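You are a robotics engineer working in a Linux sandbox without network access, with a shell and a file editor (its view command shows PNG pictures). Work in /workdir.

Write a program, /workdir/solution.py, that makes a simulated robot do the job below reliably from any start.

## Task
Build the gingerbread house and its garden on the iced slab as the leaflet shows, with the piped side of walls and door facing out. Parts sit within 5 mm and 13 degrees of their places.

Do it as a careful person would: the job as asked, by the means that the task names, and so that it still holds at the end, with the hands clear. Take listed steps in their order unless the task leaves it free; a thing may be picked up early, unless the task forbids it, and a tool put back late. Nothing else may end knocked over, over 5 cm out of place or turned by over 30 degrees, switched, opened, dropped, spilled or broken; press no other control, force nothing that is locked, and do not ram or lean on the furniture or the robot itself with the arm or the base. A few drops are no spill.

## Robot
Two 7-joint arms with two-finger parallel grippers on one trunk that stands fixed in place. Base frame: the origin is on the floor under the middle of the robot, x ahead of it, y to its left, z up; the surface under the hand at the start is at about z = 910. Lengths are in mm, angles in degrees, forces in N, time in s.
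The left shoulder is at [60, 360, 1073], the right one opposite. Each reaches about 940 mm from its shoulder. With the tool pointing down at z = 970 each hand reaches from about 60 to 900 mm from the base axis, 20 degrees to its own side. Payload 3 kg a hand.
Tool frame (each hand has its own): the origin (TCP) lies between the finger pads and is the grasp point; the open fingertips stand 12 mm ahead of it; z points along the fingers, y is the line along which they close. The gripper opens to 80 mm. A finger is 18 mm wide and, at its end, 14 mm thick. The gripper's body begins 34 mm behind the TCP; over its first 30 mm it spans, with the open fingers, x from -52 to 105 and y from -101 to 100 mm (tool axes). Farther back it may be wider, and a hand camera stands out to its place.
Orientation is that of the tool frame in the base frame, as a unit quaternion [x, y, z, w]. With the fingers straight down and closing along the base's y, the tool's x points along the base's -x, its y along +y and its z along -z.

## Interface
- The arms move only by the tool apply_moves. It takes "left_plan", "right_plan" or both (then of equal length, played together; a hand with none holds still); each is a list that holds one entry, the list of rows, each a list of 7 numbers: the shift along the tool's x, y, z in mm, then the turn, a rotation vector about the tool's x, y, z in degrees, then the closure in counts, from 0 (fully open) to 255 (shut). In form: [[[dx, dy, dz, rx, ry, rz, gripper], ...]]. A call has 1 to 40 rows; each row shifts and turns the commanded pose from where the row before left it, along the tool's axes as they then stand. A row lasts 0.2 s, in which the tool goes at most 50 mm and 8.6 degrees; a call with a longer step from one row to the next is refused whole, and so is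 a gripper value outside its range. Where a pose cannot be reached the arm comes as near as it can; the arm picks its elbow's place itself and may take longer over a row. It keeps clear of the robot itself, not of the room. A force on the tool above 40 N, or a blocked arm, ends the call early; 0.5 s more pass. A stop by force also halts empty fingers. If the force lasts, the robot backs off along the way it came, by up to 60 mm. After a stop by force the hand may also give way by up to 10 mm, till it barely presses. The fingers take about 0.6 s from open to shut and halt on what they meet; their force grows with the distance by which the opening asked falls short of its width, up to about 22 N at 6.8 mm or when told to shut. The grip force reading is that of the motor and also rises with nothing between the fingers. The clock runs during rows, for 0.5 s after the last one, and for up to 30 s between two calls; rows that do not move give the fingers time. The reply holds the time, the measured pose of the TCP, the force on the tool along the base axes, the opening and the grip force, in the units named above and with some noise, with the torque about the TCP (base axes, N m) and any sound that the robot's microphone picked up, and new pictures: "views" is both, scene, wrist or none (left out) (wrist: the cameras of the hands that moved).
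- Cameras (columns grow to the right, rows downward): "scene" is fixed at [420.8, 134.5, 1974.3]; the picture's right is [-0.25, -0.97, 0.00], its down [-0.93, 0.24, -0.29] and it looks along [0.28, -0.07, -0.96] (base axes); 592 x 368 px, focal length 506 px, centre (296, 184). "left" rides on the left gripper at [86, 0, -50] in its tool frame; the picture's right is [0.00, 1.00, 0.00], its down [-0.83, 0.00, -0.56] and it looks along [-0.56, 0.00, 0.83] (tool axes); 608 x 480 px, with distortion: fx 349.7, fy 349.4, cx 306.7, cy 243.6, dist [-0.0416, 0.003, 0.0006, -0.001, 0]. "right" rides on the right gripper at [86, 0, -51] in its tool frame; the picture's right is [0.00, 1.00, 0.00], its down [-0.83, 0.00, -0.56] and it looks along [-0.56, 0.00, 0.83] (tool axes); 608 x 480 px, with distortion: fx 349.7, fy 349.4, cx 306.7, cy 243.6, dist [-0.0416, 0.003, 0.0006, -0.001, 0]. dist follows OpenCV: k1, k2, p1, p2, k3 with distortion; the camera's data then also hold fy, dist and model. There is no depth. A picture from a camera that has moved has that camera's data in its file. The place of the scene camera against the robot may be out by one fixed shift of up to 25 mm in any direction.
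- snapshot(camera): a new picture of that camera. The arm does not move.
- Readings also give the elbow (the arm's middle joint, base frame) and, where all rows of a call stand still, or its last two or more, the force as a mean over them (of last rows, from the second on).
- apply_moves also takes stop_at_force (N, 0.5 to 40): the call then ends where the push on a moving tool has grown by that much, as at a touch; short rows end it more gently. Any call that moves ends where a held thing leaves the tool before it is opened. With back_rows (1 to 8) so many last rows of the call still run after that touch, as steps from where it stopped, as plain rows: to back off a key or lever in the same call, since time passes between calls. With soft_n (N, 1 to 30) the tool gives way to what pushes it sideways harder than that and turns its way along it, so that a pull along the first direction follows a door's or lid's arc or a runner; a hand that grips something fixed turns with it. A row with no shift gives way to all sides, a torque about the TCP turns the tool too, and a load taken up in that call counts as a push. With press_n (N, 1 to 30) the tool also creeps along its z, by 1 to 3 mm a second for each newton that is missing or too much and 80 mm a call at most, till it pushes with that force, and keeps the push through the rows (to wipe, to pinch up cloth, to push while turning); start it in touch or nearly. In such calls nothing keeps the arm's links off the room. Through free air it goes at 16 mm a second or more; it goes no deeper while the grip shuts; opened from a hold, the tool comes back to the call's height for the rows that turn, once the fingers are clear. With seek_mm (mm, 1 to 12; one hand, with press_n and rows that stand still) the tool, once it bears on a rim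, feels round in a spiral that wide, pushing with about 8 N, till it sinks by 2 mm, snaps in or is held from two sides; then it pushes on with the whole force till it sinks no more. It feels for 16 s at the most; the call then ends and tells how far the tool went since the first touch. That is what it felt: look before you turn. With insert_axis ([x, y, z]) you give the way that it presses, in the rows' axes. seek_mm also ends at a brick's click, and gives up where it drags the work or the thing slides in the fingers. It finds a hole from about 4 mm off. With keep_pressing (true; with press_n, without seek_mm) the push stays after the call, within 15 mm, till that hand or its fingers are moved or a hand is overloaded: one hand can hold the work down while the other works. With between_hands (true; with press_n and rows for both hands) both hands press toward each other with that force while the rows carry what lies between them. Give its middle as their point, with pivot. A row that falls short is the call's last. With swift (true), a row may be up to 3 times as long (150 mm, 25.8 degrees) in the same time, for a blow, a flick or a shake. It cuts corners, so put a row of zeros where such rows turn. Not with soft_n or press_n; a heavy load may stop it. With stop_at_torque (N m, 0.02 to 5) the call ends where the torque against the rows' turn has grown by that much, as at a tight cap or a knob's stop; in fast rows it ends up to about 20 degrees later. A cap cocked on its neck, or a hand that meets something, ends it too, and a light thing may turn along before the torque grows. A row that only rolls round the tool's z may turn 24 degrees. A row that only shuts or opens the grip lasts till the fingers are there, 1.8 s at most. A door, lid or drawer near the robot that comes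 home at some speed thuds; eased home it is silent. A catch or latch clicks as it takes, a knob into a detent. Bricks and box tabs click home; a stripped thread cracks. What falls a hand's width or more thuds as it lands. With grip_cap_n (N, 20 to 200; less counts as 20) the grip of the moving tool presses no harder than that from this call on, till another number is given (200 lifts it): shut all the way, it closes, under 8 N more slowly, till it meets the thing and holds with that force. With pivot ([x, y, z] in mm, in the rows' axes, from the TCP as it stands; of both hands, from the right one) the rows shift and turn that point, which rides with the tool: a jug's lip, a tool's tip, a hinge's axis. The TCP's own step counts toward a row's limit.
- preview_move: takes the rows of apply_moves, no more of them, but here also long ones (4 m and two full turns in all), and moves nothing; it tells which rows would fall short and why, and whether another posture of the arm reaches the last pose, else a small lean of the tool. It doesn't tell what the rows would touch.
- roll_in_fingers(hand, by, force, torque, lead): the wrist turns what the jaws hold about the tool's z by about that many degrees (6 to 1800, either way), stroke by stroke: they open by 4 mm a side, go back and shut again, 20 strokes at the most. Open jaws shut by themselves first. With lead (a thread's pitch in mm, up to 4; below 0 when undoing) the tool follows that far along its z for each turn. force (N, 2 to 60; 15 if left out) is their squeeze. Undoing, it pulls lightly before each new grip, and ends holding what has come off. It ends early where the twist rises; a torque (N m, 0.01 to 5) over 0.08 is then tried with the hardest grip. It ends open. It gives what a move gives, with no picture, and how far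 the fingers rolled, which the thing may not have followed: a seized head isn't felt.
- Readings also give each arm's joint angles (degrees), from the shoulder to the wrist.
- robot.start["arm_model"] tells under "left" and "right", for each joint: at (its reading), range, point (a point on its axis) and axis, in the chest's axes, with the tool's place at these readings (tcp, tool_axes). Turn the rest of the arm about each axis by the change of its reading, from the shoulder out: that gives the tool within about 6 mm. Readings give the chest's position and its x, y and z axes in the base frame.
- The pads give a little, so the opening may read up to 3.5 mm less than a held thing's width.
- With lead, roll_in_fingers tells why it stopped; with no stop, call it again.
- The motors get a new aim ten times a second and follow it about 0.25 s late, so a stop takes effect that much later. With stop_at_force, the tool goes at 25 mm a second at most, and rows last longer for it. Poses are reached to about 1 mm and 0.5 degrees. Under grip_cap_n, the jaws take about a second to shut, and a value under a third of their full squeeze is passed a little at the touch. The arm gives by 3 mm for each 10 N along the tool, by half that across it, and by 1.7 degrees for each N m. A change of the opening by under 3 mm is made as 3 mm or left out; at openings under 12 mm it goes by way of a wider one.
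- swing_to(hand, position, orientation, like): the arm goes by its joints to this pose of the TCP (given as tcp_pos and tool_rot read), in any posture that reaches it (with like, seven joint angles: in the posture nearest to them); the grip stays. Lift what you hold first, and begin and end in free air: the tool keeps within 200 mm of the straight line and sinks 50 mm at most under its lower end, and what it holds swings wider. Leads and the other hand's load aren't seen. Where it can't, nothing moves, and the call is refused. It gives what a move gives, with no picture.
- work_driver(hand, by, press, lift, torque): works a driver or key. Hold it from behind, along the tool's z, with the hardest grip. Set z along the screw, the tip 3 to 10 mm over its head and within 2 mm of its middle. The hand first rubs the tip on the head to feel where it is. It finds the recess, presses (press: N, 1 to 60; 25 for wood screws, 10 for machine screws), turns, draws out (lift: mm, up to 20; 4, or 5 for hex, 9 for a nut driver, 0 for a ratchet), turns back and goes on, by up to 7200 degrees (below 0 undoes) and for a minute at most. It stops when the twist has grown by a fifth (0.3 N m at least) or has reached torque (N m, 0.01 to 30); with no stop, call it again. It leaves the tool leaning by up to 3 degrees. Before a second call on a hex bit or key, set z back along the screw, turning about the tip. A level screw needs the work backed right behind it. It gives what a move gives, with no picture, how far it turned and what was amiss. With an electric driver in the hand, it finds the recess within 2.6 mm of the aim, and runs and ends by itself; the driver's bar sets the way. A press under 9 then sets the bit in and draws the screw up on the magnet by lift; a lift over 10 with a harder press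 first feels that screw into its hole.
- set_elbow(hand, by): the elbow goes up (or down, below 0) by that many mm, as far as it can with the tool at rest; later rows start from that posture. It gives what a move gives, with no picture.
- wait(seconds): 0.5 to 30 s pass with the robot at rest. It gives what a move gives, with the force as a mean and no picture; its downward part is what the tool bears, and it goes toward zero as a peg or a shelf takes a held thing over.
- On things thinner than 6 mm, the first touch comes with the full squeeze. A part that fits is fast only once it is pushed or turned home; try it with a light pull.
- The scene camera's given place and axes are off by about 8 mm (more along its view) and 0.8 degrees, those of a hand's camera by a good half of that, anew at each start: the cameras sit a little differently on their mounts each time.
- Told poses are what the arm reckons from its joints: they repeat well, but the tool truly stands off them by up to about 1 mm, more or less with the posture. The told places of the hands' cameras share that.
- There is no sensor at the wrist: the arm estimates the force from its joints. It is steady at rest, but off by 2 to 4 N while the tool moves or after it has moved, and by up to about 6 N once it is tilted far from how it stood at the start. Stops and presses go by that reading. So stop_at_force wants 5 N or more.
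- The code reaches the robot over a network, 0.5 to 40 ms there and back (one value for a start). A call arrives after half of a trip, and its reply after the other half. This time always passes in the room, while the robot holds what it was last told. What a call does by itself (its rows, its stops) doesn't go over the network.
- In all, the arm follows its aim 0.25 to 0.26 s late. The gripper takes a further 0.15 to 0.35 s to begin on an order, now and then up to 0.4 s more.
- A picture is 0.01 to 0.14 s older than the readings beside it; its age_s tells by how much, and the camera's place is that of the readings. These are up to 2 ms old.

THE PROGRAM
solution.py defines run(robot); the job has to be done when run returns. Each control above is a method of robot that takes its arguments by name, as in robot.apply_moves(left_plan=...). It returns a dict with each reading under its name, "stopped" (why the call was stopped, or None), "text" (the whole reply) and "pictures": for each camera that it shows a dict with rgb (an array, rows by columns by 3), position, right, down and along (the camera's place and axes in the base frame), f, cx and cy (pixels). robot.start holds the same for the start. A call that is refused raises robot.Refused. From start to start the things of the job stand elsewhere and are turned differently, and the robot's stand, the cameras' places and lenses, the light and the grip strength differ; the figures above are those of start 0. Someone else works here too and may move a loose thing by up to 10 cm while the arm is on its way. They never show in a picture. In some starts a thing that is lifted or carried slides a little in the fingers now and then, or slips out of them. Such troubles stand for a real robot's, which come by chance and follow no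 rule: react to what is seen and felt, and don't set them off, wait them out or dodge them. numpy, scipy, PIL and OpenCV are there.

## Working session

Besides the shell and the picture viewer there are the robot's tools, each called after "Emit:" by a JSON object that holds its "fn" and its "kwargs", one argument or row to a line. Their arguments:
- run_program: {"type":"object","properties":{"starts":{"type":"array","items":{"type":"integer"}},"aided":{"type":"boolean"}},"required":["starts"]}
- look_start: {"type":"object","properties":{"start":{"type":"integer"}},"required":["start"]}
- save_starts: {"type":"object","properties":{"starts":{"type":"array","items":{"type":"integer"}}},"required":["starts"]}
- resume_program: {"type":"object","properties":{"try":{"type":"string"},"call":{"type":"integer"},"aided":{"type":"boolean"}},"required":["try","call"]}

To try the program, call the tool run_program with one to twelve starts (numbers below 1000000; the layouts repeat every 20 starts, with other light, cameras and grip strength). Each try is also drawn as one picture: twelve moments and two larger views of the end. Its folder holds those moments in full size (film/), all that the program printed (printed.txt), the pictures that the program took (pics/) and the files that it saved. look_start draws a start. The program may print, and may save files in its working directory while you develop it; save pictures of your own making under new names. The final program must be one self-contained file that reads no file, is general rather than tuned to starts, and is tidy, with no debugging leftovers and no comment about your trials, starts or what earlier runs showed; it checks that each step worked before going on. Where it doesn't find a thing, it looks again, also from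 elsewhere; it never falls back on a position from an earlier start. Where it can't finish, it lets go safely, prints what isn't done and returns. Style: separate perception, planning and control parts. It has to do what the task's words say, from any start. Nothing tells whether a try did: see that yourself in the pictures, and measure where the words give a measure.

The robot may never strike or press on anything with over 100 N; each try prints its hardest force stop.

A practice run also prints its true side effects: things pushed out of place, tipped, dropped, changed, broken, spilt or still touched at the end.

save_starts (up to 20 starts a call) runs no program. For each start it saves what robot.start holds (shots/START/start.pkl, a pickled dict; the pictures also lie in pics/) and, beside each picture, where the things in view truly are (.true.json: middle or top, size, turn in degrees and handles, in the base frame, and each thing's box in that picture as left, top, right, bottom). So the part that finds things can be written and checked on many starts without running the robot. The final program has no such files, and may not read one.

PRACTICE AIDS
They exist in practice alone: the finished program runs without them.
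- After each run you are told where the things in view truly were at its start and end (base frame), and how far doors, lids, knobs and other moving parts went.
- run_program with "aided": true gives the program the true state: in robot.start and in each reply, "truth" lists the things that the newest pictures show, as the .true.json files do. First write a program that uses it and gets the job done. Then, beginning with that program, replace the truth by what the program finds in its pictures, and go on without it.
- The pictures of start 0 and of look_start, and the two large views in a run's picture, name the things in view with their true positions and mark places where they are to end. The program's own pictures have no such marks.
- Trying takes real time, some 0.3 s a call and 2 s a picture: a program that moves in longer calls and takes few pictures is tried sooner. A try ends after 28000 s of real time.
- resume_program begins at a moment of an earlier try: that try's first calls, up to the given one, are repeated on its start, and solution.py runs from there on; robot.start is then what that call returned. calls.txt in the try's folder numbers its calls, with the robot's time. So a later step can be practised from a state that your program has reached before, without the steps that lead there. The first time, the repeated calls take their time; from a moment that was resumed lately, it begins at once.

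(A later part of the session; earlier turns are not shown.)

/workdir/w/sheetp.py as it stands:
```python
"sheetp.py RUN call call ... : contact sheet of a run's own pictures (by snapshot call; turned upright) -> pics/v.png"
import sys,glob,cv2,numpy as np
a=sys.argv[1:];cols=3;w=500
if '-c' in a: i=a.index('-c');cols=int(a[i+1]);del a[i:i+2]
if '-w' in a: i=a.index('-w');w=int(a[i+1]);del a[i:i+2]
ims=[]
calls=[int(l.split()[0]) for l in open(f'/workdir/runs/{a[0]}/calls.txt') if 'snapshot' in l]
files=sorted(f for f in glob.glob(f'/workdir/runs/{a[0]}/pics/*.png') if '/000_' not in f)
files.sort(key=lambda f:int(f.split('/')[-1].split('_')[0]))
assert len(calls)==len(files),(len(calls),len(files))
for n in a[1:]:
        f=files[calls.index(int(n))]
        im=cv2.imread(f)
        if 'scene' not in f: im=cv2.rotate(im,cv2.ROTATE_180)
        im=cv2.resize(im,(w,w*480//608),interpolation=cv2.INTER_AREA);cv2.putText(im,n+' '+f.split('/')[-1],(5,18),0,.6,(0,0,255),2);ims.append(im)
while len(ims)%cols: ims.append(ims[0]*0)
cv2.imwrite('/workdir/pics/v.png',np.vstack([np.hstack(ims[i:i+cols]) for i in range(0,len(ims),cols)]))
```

```bash
cd /workdir; cat src/c_vision.py
```

```text
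# --------------------------------------------------------------------------------------------
# Perception: pictures, colours, coarse search and edge fitting
# --------------------------------------------------------------------------------------------

CAMERA_IN_TOOL = shift(86.05, 0, -51) @ turn(z=90) @ turn(x=-34.23)
LOOKALIKES = {
    "dark": ("black", "brown", "chocolate", "cocoa", "green", "hand", "red", "stripe"),
    "chocolate": ("black", "brown", "cocoa", "dark", "hand"),
    "brown": ("black", "chocolate", "cocoa", "dark", "piping", "red", "stripe", "trim"),
    "cocoa": ("black", "brown", "chocolate", "dark", "hand", "piping", "red", "stripe", "trim"),
    "piping": ("", "black", "dark", "green", "hand", "pink", "trim", "white", "wood", "yellow"),
    "trim": ("", "black", "dark", "green", "hand", "pink", "piping", "white", "wood", "yellow"),
    "white": ("", "hand", "pink", "piping", "trim"),
    "wood": ("brown", "chocolate", "cocoa", "green", "yellow"),
    "pink": ("", "red", "white"),
    "stripe": ("brown", "chocolate", "cocoa", "dark", "hand", "red"),
    "red": ("dark", "hand", "stripe"), "green": ("hand", "stripe"), "yellow": ("hand", "piping", "trim")}
CLOSE_UP = 170.0


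def ramp(values, zero_at, one_at):
    return np.clip((values - zero_at) / (one_at - zero_at), 0, 1)


class Offset:
    """An unknown small correction of a pose, with its expected spread in mm and degrees."""

    def __init__(self, spread):
        self.spread = np.maximum(spread, 1e-4)
        self.value = np.zeros(6)


class Camera:
    """What is learnt about a hand camera: how it sits on its mount, and how it shows white."""

    def __init__(self):
        self.mount = Offset([4, 4, 8, 0.5, 0.5, 0.5])
        self.gains = np.ones(3, np.float32)


class Shot:
    """One picture, together with the hands as they stood when it was taken."""

    def __init__(self, picture, camera, hands=()):
        self.rgb, self.camera, self.hands = np.asarray(picture["rgb"], np.float32), camera, list(hands)
        left, _, right = np.linalg.svd(np.array([picture["right"], picture["down"], picture["along"]], float).T)
        self.told = shift(*picture["position"])
        self.told[:3, :3] = left @ right
        self.focal = np.array([picture["f"], picture.get("fy", picture["f"])])
        self.centre = np.array([picture["cx"], picture["cy"]])
        self.distortion = np.asarray(picture.get("dist", np.zeros(5)), float)
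        self.error = Offset([0.35, 0.35, 0.35, 0.03, 0.03, 0.03])
        self.cues = {}

    @property
    def pose(self):
        return self.told @ twist(self.camera.mount.value) @ twist(self.error.value)

    def project(self, points):
        """The pixels at which points of the base frame show."""
        local = apply(inverse(self.pose), points)
        x, y = np.moveaxis(np.clip(local[..., :2] / np.maximum(local[..., 2:], 1), -2, 2), -1, 0)
        k1, k2, p1, p2, k3 = self.distortion
        r2 = x * x + y * y
        gain = 1 + r2 * (k1 + r2 * (k2 + r2 * k3))
        flat = np.stack([x * gain + 2 * p1 * x * y + p2 * (r2 + 2 * x * x),
                         y * gain + p1 * (r2 + 2 * y * y) + 2 * p2 * x * y], -1)
        return flat * self.focal + self.centre

    def shows(self, pixels, border=4):
        return ((pixels > border) & (pixels < np.array(self.rgb.shape[1::-1]) - 1 - border)).all(-1)

    def cue(self, colour):
        """For each pixel, from 0 to 1, how much it looks like the given colour of the kit."""
        if colour not in self.cues:
            self.cues[colour] = colour_cue(cv2.GaussianBlur(self.rgb, (0, 0), 0.6) * self.camera.gains, colour)
        return self.cues[colour]


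def colour_cue(rgb, colour):
    """Judges the pixels of a white-balanced picture by ratios of their channels, which shade hardly changes."""
    red, green, blue = np.moveaxis(np.log(rgb + 12), -1, 0)
    warmth, yellowness = red - green, green - blue
    grey = rgb.mean(2)
    if colour in ("dark", "chocolate"):
        width, ends = (61, (0.65, 0.35)) if colour == "dark" else (15, (0.8, 0.5))
        return ramp(grey / (cv2.morphologyEx(grey, cv2.MORPH_CLOSE, np.ones((width, width), np.uint8)) + 1), *ends)
    if colour in ("brown", "cocoa", "piping", "trim"):
        not_red = ramp(warmth - yellowness, 1.0, 0.6)
        brown = ramp(warmth - 0.4 * yellowness, 0.18, 0.38) * not_red
        cocoa = ramp(warmth - 0.5 * yellowness + 0.6 * ramp(grey, 130, 0), 0.32, 0.52) * not_red
        piping = 1 - np.maximum(brown, ramp(grey, 55, 30))
        return {"brown": brown, "cocoa": cocoa, "piping": piping, "trim": np.minimum(piping, 1 - cocoa)}[colour]
    if colour == "red":
        return ramp(warmth - yellowness, 0.25, 0.65)
    if colour == "stripe":
        redness = warmth - 0.8 * np.maximum(yellowness, 0)
        return ramp(cv2.morphologyEx(redness, cv2.MORPH_TOPHAT, np.ones((31, 31), np.uint8)), 0.1, 0.4)
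    if colour == "green":
        return ramp(-warmth, 0.15, 0.45)
    if colour == "yellow":
        return ramp(yellowness - 1.3 * warmth, 0.45, 0.75) * ramp(-warmth, 0.4, 0.2)
    if colour == "wood":
        return ramp(yellowness - 0.3 * warmth, 0.14, 0.28)
    if colour == "pink":
        return ramp(warmth - yellowness, 0.12, 0.25) * ramp(yellowness, 0.15, 0.0)
    return ramp(np.abs(warmth) + np.abs(yellowness), 0.36, 0.16) * ramp(grey, 50, 90)


def sample(image, pixels):
    pixels = pixels.astype(np.float32)
    return cv2.remap(image, pixels[..., 0], pixels[..., 1], cv2.INTER_LINEAR)


def cast(things, origin, points):
    """What the lines of sight through points meet first: its distance, its index and its colour."""
    rays = unit(points - origin)
    depth, owner, colour = np.full(len(rays), np.inf), np.full(len(rays), -1), np.full(len(rays), "", "U12")
    for index, thing in enumerate(things):
        pose = thing.pose
        distance, piece = thing.shape.hit(apply(inverse(pose), origin), rays @ pose[:3, :3])
        nearer = distance < depth
        depth[nearer], owner[nearer], colour[nearer] = distance[nearer], index, thing.shape.colours[piece[nearer]]
    return depth, owner, colour


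def outline(thing, colour, others, eye, focal=350.0):
    """The points of a thing's edges that part one of its colours from other colours, seen from eye.

    Returns the points in the thing's frame, and for each a step out of the colour: one pixel,
    or in a close-up about half a millimetre.
    """
    local, directions, normals, colours = thing.shape.edges
    local_eye = apply(inverse(thing.pose), eye)
    keep = (np.einsum("nfk,nk->nf", normals, local_eye - local).max(1) > 0) & (colours == colour)
    local, normals, sight = local[keep], normals[keep], local[keep] - local_eye
    distance = np.linalg.norm(sight, axis=1)
    across = unit(np.cross(sight, directions[keep])) * np.maximum(distance, CLOSE_UP)[:, None] / focal
    probes = apply(thing.pose, local + np.array([-1.2, -0.1, 0.1, 2.5, -2.5, 1.2])[:, None, None] * across)
    depth, owner, met = (a.reshape(6, -1) for a in cast([thing, *others], eye, probes.reshape(-1, 3)))
    inside = (owner == 0) & (met == colour)
    outside = ~np.isin(met, (colour, *LOOKALIKES[colour])) & ((owner == 0) | (depth > distance - 4))
    outshone = (met == "trim") & (colour == "cocoa")
    forwards = inside[0] & inside[1] & outside[2] & outside[3] & ~outshone[4]
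    backwards = inside[5] & inside[2] & outside[1] & outside[4] & ~outshone[3]
    across = across * np.where(forwards, 1, -1)[:, None]
    rounding = unit(across) - normals.sum(1) / (1 + dot(normals[:, 0], normals[:, 1]))
    on_silhouette = np.where(forwards, owner[2], owner[1]) != 0
    local = local + thing.shape.bevel * on_silhouette[:, None] * dot(rounding, unit(across)) * unit(across)
    return local[forwards | backwards], across[forwards | backwards]


def edge_slopes(points, normals, camera, focal, frame):
    """How far edge points move in a picture as they shift along and turn about a frame's axes."""
    seen = apply(inverse(camera), points)
    pull = normals * focal / seen[:, 2:]
    pull = np.c_[pull, -(pull * seen[:, :2]).sum(1) / seen[:, 2]] @ camera[:3, :3].T @ frame[:3, :3]
    return np.c_[pull, np.radians(np.cross(apply(inverse(frame), points), pull))]


class EdgeMatch:
    """The outline of one of a thing's colours, paired with the edges that a picture shows near it."""

    def __init__(self, thing, colour, others, shot, reach):
        self.thing, self.colour, self.shot = thing, colour, shot
        local, across = outline(thing, colour, [*others, *shot.hands], shot.pose[:3, 3], shot.focal[0])
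        pixels = shot.project(apply(thing.pose, local))
        seen = shot.shows(pixels)
        self.expected = int(seen.sum())
        self.local, self.normals, self.targets = np.zeros((0, 3)), np.zeros((0, 2)), np.zeros((0, 2))
        if self.expected:
            local, pixels = local[seen], pixels[seen]
            normals = self.image_normals(local, across[seen], pixels)
            offsets, found = self.find_edges(pixels, normals, reach)
            self.local, self.normals = local[found], (normals / dot(normals, normals))[found]
            self.targets = (pixels + normals * offsets[:, None])[found]

    def image_normals(self, local, across, pixels):
        sight = local - apply(inverse(self.thing.pose), self.shot.pose[:3, 3])
        along = self.shot.project(apply(self.thing.pose, local + np.cross(unit(sight), across))) - pixels
        outwards = self.shot.project(apply(self.thing.pose, local + across)) - pixels
        normals = unit(along[:, ::-1] * [1, -1])
        return normals * np.sign(dot(normals, outwards)) * np.maximum(CLOSE_UP / np.sqrt(dot(sight, sight)), 1)

    def find_edges(self, pixels, normals, reach):
        """Along each normal: where the colour ends, first by its cue and then by the light's mix."""
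        steps = np.arange(-reach - 2, reach + 2.01, 0.5)
        cue = sample(self.shot.cue(self.colour), pixels[:, None] + steps[:, None] * normals[:, None])
        kernel = np.array([[1, 1, 1, 1, 0, -1, -1, -1, -1]], np.float32) / 4
        drop, steps = cv2.filter2D(cue, -1, kernel)[:, 4:-4], steps[4:-4]
        best = (drop * np.exp(-0.4 * (steps / reach) ** 2)).argmax(1)
        rows = np.arange(len(best))
        fine = steps[best][:, None] + np.arange(-3, 3.01, 0.25)
        light = (sample(self.shot.rgb, pixels[:, None] + fine[..., None] * normals[:, None]) / 255) ** 2
        contrast = unit(light[:, -8:].mean(1) - light[:, :8].mean(1))
        profile = np.einsum("nsk,nk->ns", light, contrast)
        slope = cv2.GaussianBlur(profile[:, 4:] - profile[:, :-4], (7, 1), 1.5)
        peak = slope[:, 2:-2].argmax(1) + 2
        before, top, after = (slope[rows, peak + k] for k in (-1, 0, 1))
        between = np.clip(0.5 * (before - after) / np.minimum(before - 2 * top + after, -1e-6), -1, 1)
        return fine[rows, peak + 2] + 0.25 * between, drop[rows, best] > 0.35

    def residuals(self):
        return ((self.shot.project(apply(self.thing.pose, self.local)) - self.targets) * self.normals).sum(1)

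    @property
    def matched(self):
        return int((np.abs(self.residuals()) < 1.2).sum())

    def slopes(self, frame):
        return edge_slopes(apply(self.thing.pose, self.local), self.normals, self.shot.pose, self.shot.focal, frame)


class Unknown:
    """A thing whose pose is to be fitted, and how it may move along and about a frame's axes."""

    def __init__(self, thing, spread, frame=None):
        self.thing, self.offset = thing, Offset(spread)
        self.frame = shift(*thing.middle) if frame is None else frame
        self.local = inverse(self.frame) @ thing.pose
        self.expected = self.matched = 0

    @property
    def support(self):
        """The share of the expected outline that the pictures bear out."""
        return self.matched / max(self.expected, 12)

    @property
    def refuted(self):
        """Whether enough of the outline should be in view to tell that the thing is not there."""
        return self.matched < 0.5 * self.expected - 4

    @property
    def merit(self):
        return 2 * self.matched - self.expected

    @property
    def pose(self):
        return self.frame @ twist(self.offset.value) @ self.local


def fit(unknowns, shots, scene, reaches=(6, 4, 2.5, 2), calibrate=False):
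    """Moves things, and within their own accuracy the cameras, till outlines and pictures agree."""
    offsets = [unknown.offset for unknown in unknowns] + [shot.error for shot in shots]
    offsets += list({shot.camera.mount for shot in shots}) if calibrate else []
    column = {offset: slice(6 * k, 6 * k + 6) for k, offset in enumerate(offsets)}
    stiffness = np.concatenate([offset.spread for offset in offsets]) ** -2.0
    others = {unknown: [thing for thing in scene if thing is not unknown.thing] for unknown in unknowns}
    for reach in reaches:
        matches = [(unknown, EdgeMatch(unknown.thing, colour, others[unknown], shot, reach))
                   for unknown in unknowns for colour in unknown.thing.colours for shot in shots]
        for tolerance in (reach / 2, reach / 3, reach / 4, reach / 4):
            normal = np.diag(stiffness)
            gradient = stiffness * np.concatenate([offset.value for offset in offsets])
            for unknown, match in matches:
                residuals = match.residuals()
                slopes = np.zeros((len(residuals), len(stiffness)))
                slopes[:, column[unknown.offset]] = match.slopes(unknown.frame @ shift(*unknown.offset.value[:3]))
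                for offset in (match.shot.error, match.shot.camera.mount):
                    if offset in column:
                        slopes[:, column[offset]] = -match.slopes(match.shot.pose)
                weights = 1 / (tolerance ** 2 + residuals ** 2) / (1 + (residuals / (3 * tolerance)) ** 2)
                normal += slopes.T @ (slopes * weights[:, None])
                gradient += slopes.T @ (residuals * weights)
            step = np.linalg.solve(normal, -gradient)
            for offset in offsets:
                offset.value = offset.value + step[column[offset]]
            for unknown in unknowns:
                unknown.thing.pose = unknown.pose
    for unknown in unknowns:
        unknown.matches = [match for owner, match in matches if owner is unknown]
        unknown.expected = sum(match.expected for match in unknown.matches)
        unknown.matched = sum(match.matched for match in unknown.matches)
    return unknowns[0].support


def fill(canvas, pixels, value):
    cv2.fillConvexPoly(canvas, cv2.convexHull(np.int32(np.round(pixels * 8))), value, shift=3)


class Clues:
    """Where pictures show each colour, apart from the things that are known."""

    def __init__(self, shots, scene):
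        self.shots, self.scene, self.maps = shots, scene, {}

    def evidence(self, shot, colour):
        """From 0 to 1; zero where a hand is in the way or a known thing explains the colour."""
        if (shot, colour) not in self.maps:
            silent, back = np.zeros(shot.rgb.shape[:2], np.uint8), inverse(shot.pose)
            for thing in [*self.scene, *shot.hands]:
                for piece_colour, corners in thing.shape.pieces:
                    if piece_colour in (colour, "hand", *LOOKALIKES[colour]):
                        points = apply(thing.pose, corners)
                        if apply(back, points)[:, 2].min() > 15:
                            fill(silent, shot.project(points), 1)
            self.maps[shot, colour] = shot.cue(colour) * (cv2.dilate(silent, np.ones((7, 7), np.uint8)) == 0)
        return self.maps[shot, colour]


class Floor:
    """A picture's evidence for a colour, laid out on a level plane round a centre."""

    def __init__(self, clues, shot, colour, centre, half_size, cell):
        self.colour, self.centre, self.cell, self.eye = colour, centre, cell, shot.pose[:3, 3]
        self.half = int(half_size / cell)
        steps = np.arange(-self.half, self.half + 1) * cell
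        grid = centre + np.dstack(np.meshgrid(steps, steps, [0]))
        self.evidence = sample(clues.evidence(shot, colour), shot.project(grid))

    def cells(self, points):
        """Where points fall on the plane as the camera sees them, in cells from its centre."""
        sight = points - self.eye
        on_plane = self.eye + sight * (self.centre[2] - self.eye[2]) / np.minimum(sight[..., 2:], -1)
        return (on_plane - self.centre)[..., :2] / self.cell

    def agreement(self, shape, pose, rim):
        """How well the patches that a shape shows of this colour fit, for each cell of its middle."""
        middle = self.cells(apply(pose, shape.middle))
        cells, grow = self.cells(apply(pose, shape.corners)) - middle, max(1, round(rim / self.cell))
        half = min(int(np.abs(cells).max()) + grow + 1, self.half)
        inside, whole = np.zeros((2, 2 * half + 1, 2 * half + 1), np.uint8)
        fill(whole, cells + half, 1)
        rows, columns = np.nonzero(whole)
        ground = self.centre + np.c_[columns - half + middle[0], rows - half + middle[1], 0 * rows] * self.cell
        depth, _, colours = cast([Thing("trial", shape, pose=pose)], self.eye, ground)
        inside[rows, columns], whole[rows, columns] = colours == self.colour, np.isfinite(depth)
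        around = cv2.dilate(inside, np.ones((2 * grow + 1,) * 2, np.uint8)) - inside
        if inside.sum() < 0.65 * whole.sum():
            around *= whole
        template = np.float32(inside / max(inside.sum(), 1) - around / max(around.sum(), 1))
        return cv2.filter2D(self.evidence, -1, template, borderType=cv2.BORDER_CONSTANT)


def sweep(shape, colour, clues, centre, turns, radius, lifts=(0,), cell=1.5, rim=4):
    """Tries a shape at each given orientation, with its middle anywhere near centre.

    Returns (score, pose) for the best place at each orientation, best first. Each picture
    adds up to 1 to the score.
    """
    half_size = radius + 1.5 * shape.radius + 2 * max(np.abs(lifts))
    floors = [Floor(clues, shot, colour, centre, half_size, cell) for shot in clues.shots
              if shot.shows(shot.project(centre), -350 * radius / np.linalg.norm(shot.pose[:3, 3] - centre))]
    steps = np.arange(-radius, radius + cell / 2, cell)
    middles = centre + np.stack(np.meshgrid(steps, steps, lifts), -1).reshape(len(steps), -1, 3)
    lookups = [floor.cells(middles) + floor.half for floor in floors]
    results = []
    for orientation in turns:
        pose = placed_at(centre, orientation) @ shift(*-shape.middle)
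        scores = np.zeros(middles.shape[:2])
        for floor, lookup in zip(floors, lookups):
            scores += sample(floor.agreement(shape, pose, rim), lookup)
        best = np.unravel_index(scores.argmax(), scores.shape)
        results.append((float(scores[best]), shift(*middles[best] - centre) @ pose))
    return sorted(results, key=lambda result: -result[0])
```

```bash
cd /workdir; grep snapshot runs/048_start183/calls.txt | awk '$1>560 && $1<730{printf $1" "}'; python w/sheetp.py 048_start183 566 567 574 576 643 644 651 653 725 -c 3 -w 600 2>&1 | tail -1;  awk '($1>=640 && $1<=654) || ($1>=712 && $1<=726)' runs/048_start183/moves.txt | cut -c1-200
```

```text
562 563 566 567 574 576 578 581 584 587 589 591 593 595 597 600 604 606 608 611 615 627 630 631 635 636 643 644 651 653 655 658 661 664 666 668 670 672 674 677 679 681 683 686 688 700 702 703 709 710 715 716 723 725 727 729 640 left 2 [-0.02  0.41 -0.01  0.    0.   -0.  ] [624.4  94.1 984. ] [ 0.8 -1.5  0.1] 6.4 18.9 [ 14  19  12 107  -4  56 -66] 
641 left 2 [-0.61 -0.85  0.02  0.    0.   -0.  ] [623.1  93.6 984. ] [ 1.  -1.3 -0.4] 6.4 18.8 [ 14  18  12 107  -4  56 -66] 
642 left 5 [ 0.06 -0.18 -1.03 -0.05 -0.08 -0.1 ] [623.4  94.4 973.1] [ 1.6 -1.   1.7] 6.4 18.5 [ 14  19  12 108  -4  54 -66] stopped in row 5 (left hand): 
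645 left 1 [-0.09  0.11 -0.   -0.    0.    0.  ] [623.5  94.3 973.1] [ 1.5 -1.   1.4] 6.4 18.3 [ 14  19  12 108  -4  53 -66] 
646 left 1 [ 0.    0.   -0.   -0.16  0.01  0.  ] [623.5  94.3 973.1] [ 1.6 -1.1  1.3] 12.4 0.0 [ 14  19  12 108  -4  53 -66] 
647 left 1 [ 0.    0.    0.    0.16 -0.01 -0.  ] [623.5  94.3 973.1] [ 1.4 -1.1  1.5] 12.4 0.0 [ 14  19  12 108  -4  53 -66] 
648 left 1 [ 0.    0.   -0.   -0.16  0.01  0.  ] [623.5  94.3 973.1] [ 1.8 -1.1  1.4] 25.4 0.0 [ 14  19  12 108  -4  53 -66] 
649 left 1 [ 0.  0.  0. -0. -0.  0.] [623.5  94.3 973.1] [ 1.8 -1.   1.2] 25.4 0.0 [ 14  19  12 108  -4  53 -66] 
650 left 8 [ 0.3  -0.05 -0.31 -0.   -0.    0.  ] [ 624.    95.1 1033.4] [ 0.1 -1.2 -0.7] 25.4 0.1 [ 14  15  12 104  -3  61 -67] 
652 left 1 [ 0.  0.  0. -0. -0.  0.] [ 624.    95.1 1033.4] [ 0.2 -1.4 -0.5] 79.6 0.0 [ 14  15  12 104  -3  61 -67] 
654 left 10 [-0.11  0.08  0.25  0.1   0.02  0.1 ] [ 612.9  114.2 1060.4] [ 1.5 -1.4 -0.6] 79.6 0.0 [ 15  10   9 108  -1  62 -36] 
712 left 2 [ 0.45  0.15 -0.   -0.08 -0.08 -0.08] [624.   94.9 984.2] [-0.1 -1.3 -0.2] 6.4 18.6 [ 37  19 -12 107   5  56 -72] 
713 left 2 [ 0.09 -0.    0.1   0.    0.    0.  ] [623.9  94.8 984.1] [-0.1 -1.  -0.2] 6.4 18.7 [ 37  19 -12 107   5  56 -72] 
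714 left 6 [ 0.06  0.36 -0.66 -0.14 -0.13  0.05] [624.   94.8 972.5] [ 0.  -2.4  1. ] 6.4 18.7 [ 23  19   2 108  -1  54 -68] stopped in row 6 (left hand): 
717 left 1 [0.   0.   0.   0.   0.   0.08] [624.   94.8 972.5] [ 0.1 -2.3  1. ] 6.4 18.8 [ 23  19   2 108  -1  54 -68] 
718 left 1 [-0.    0.    0.   -0.   -0.   -0.08] [624.   94.8 972.5] [ 0.  -2.4  1.1] 12.4 0.1 [ 23  19   2 108  -1  54 -68] 
719 left 1 [ 0.  0.  0.  0. -0.  0.] [624.   94.8 972.5] [ 0.  -2.2  1.1] 12.4 0.0 [ 23  19   2 108  -1  54 -68] 
720 left 1 [ 0.  0.  0.  0. -0.  0.] [624.   94.8 972.5] [-0.1 -2.3  1.3] 25.4 0.2 [ 23  19   2 108  -1  54 -68] 
721 left 1 [ 0.  0.  0.  0. -0.  0.] [624.   94.8 972.5] [ 0.  -2.5  1.2] 25.4 0.1 [ 23  19   2 108  -1  54 -68] 
722 left 8 [-0.4  -0.25 -0.1   0.   -0.    0.  ] [ 624.4   94.4 1032.6] [-0.3 -1.5 -1.5] 25.4 0.0 [ 22  15   3 104  -1  61 -68] 
724 left 1 [ 0.  0.  0.  0. -0.  0.] [ 624.4   94.4 1032.6] [-0.4 -1.6 -1.5] 80.0 0.0 [ 22  15   3 104  -1  61 -68] 
726 left 12 [-0.47  0.5  -0.03  0.12  0.08  0.28] [ 700.8  278.3 1106.1] [-0.6 -0.6 -0.2] 80.0 0.1 [ 14  16  -8  93   3  71 -40] 
```

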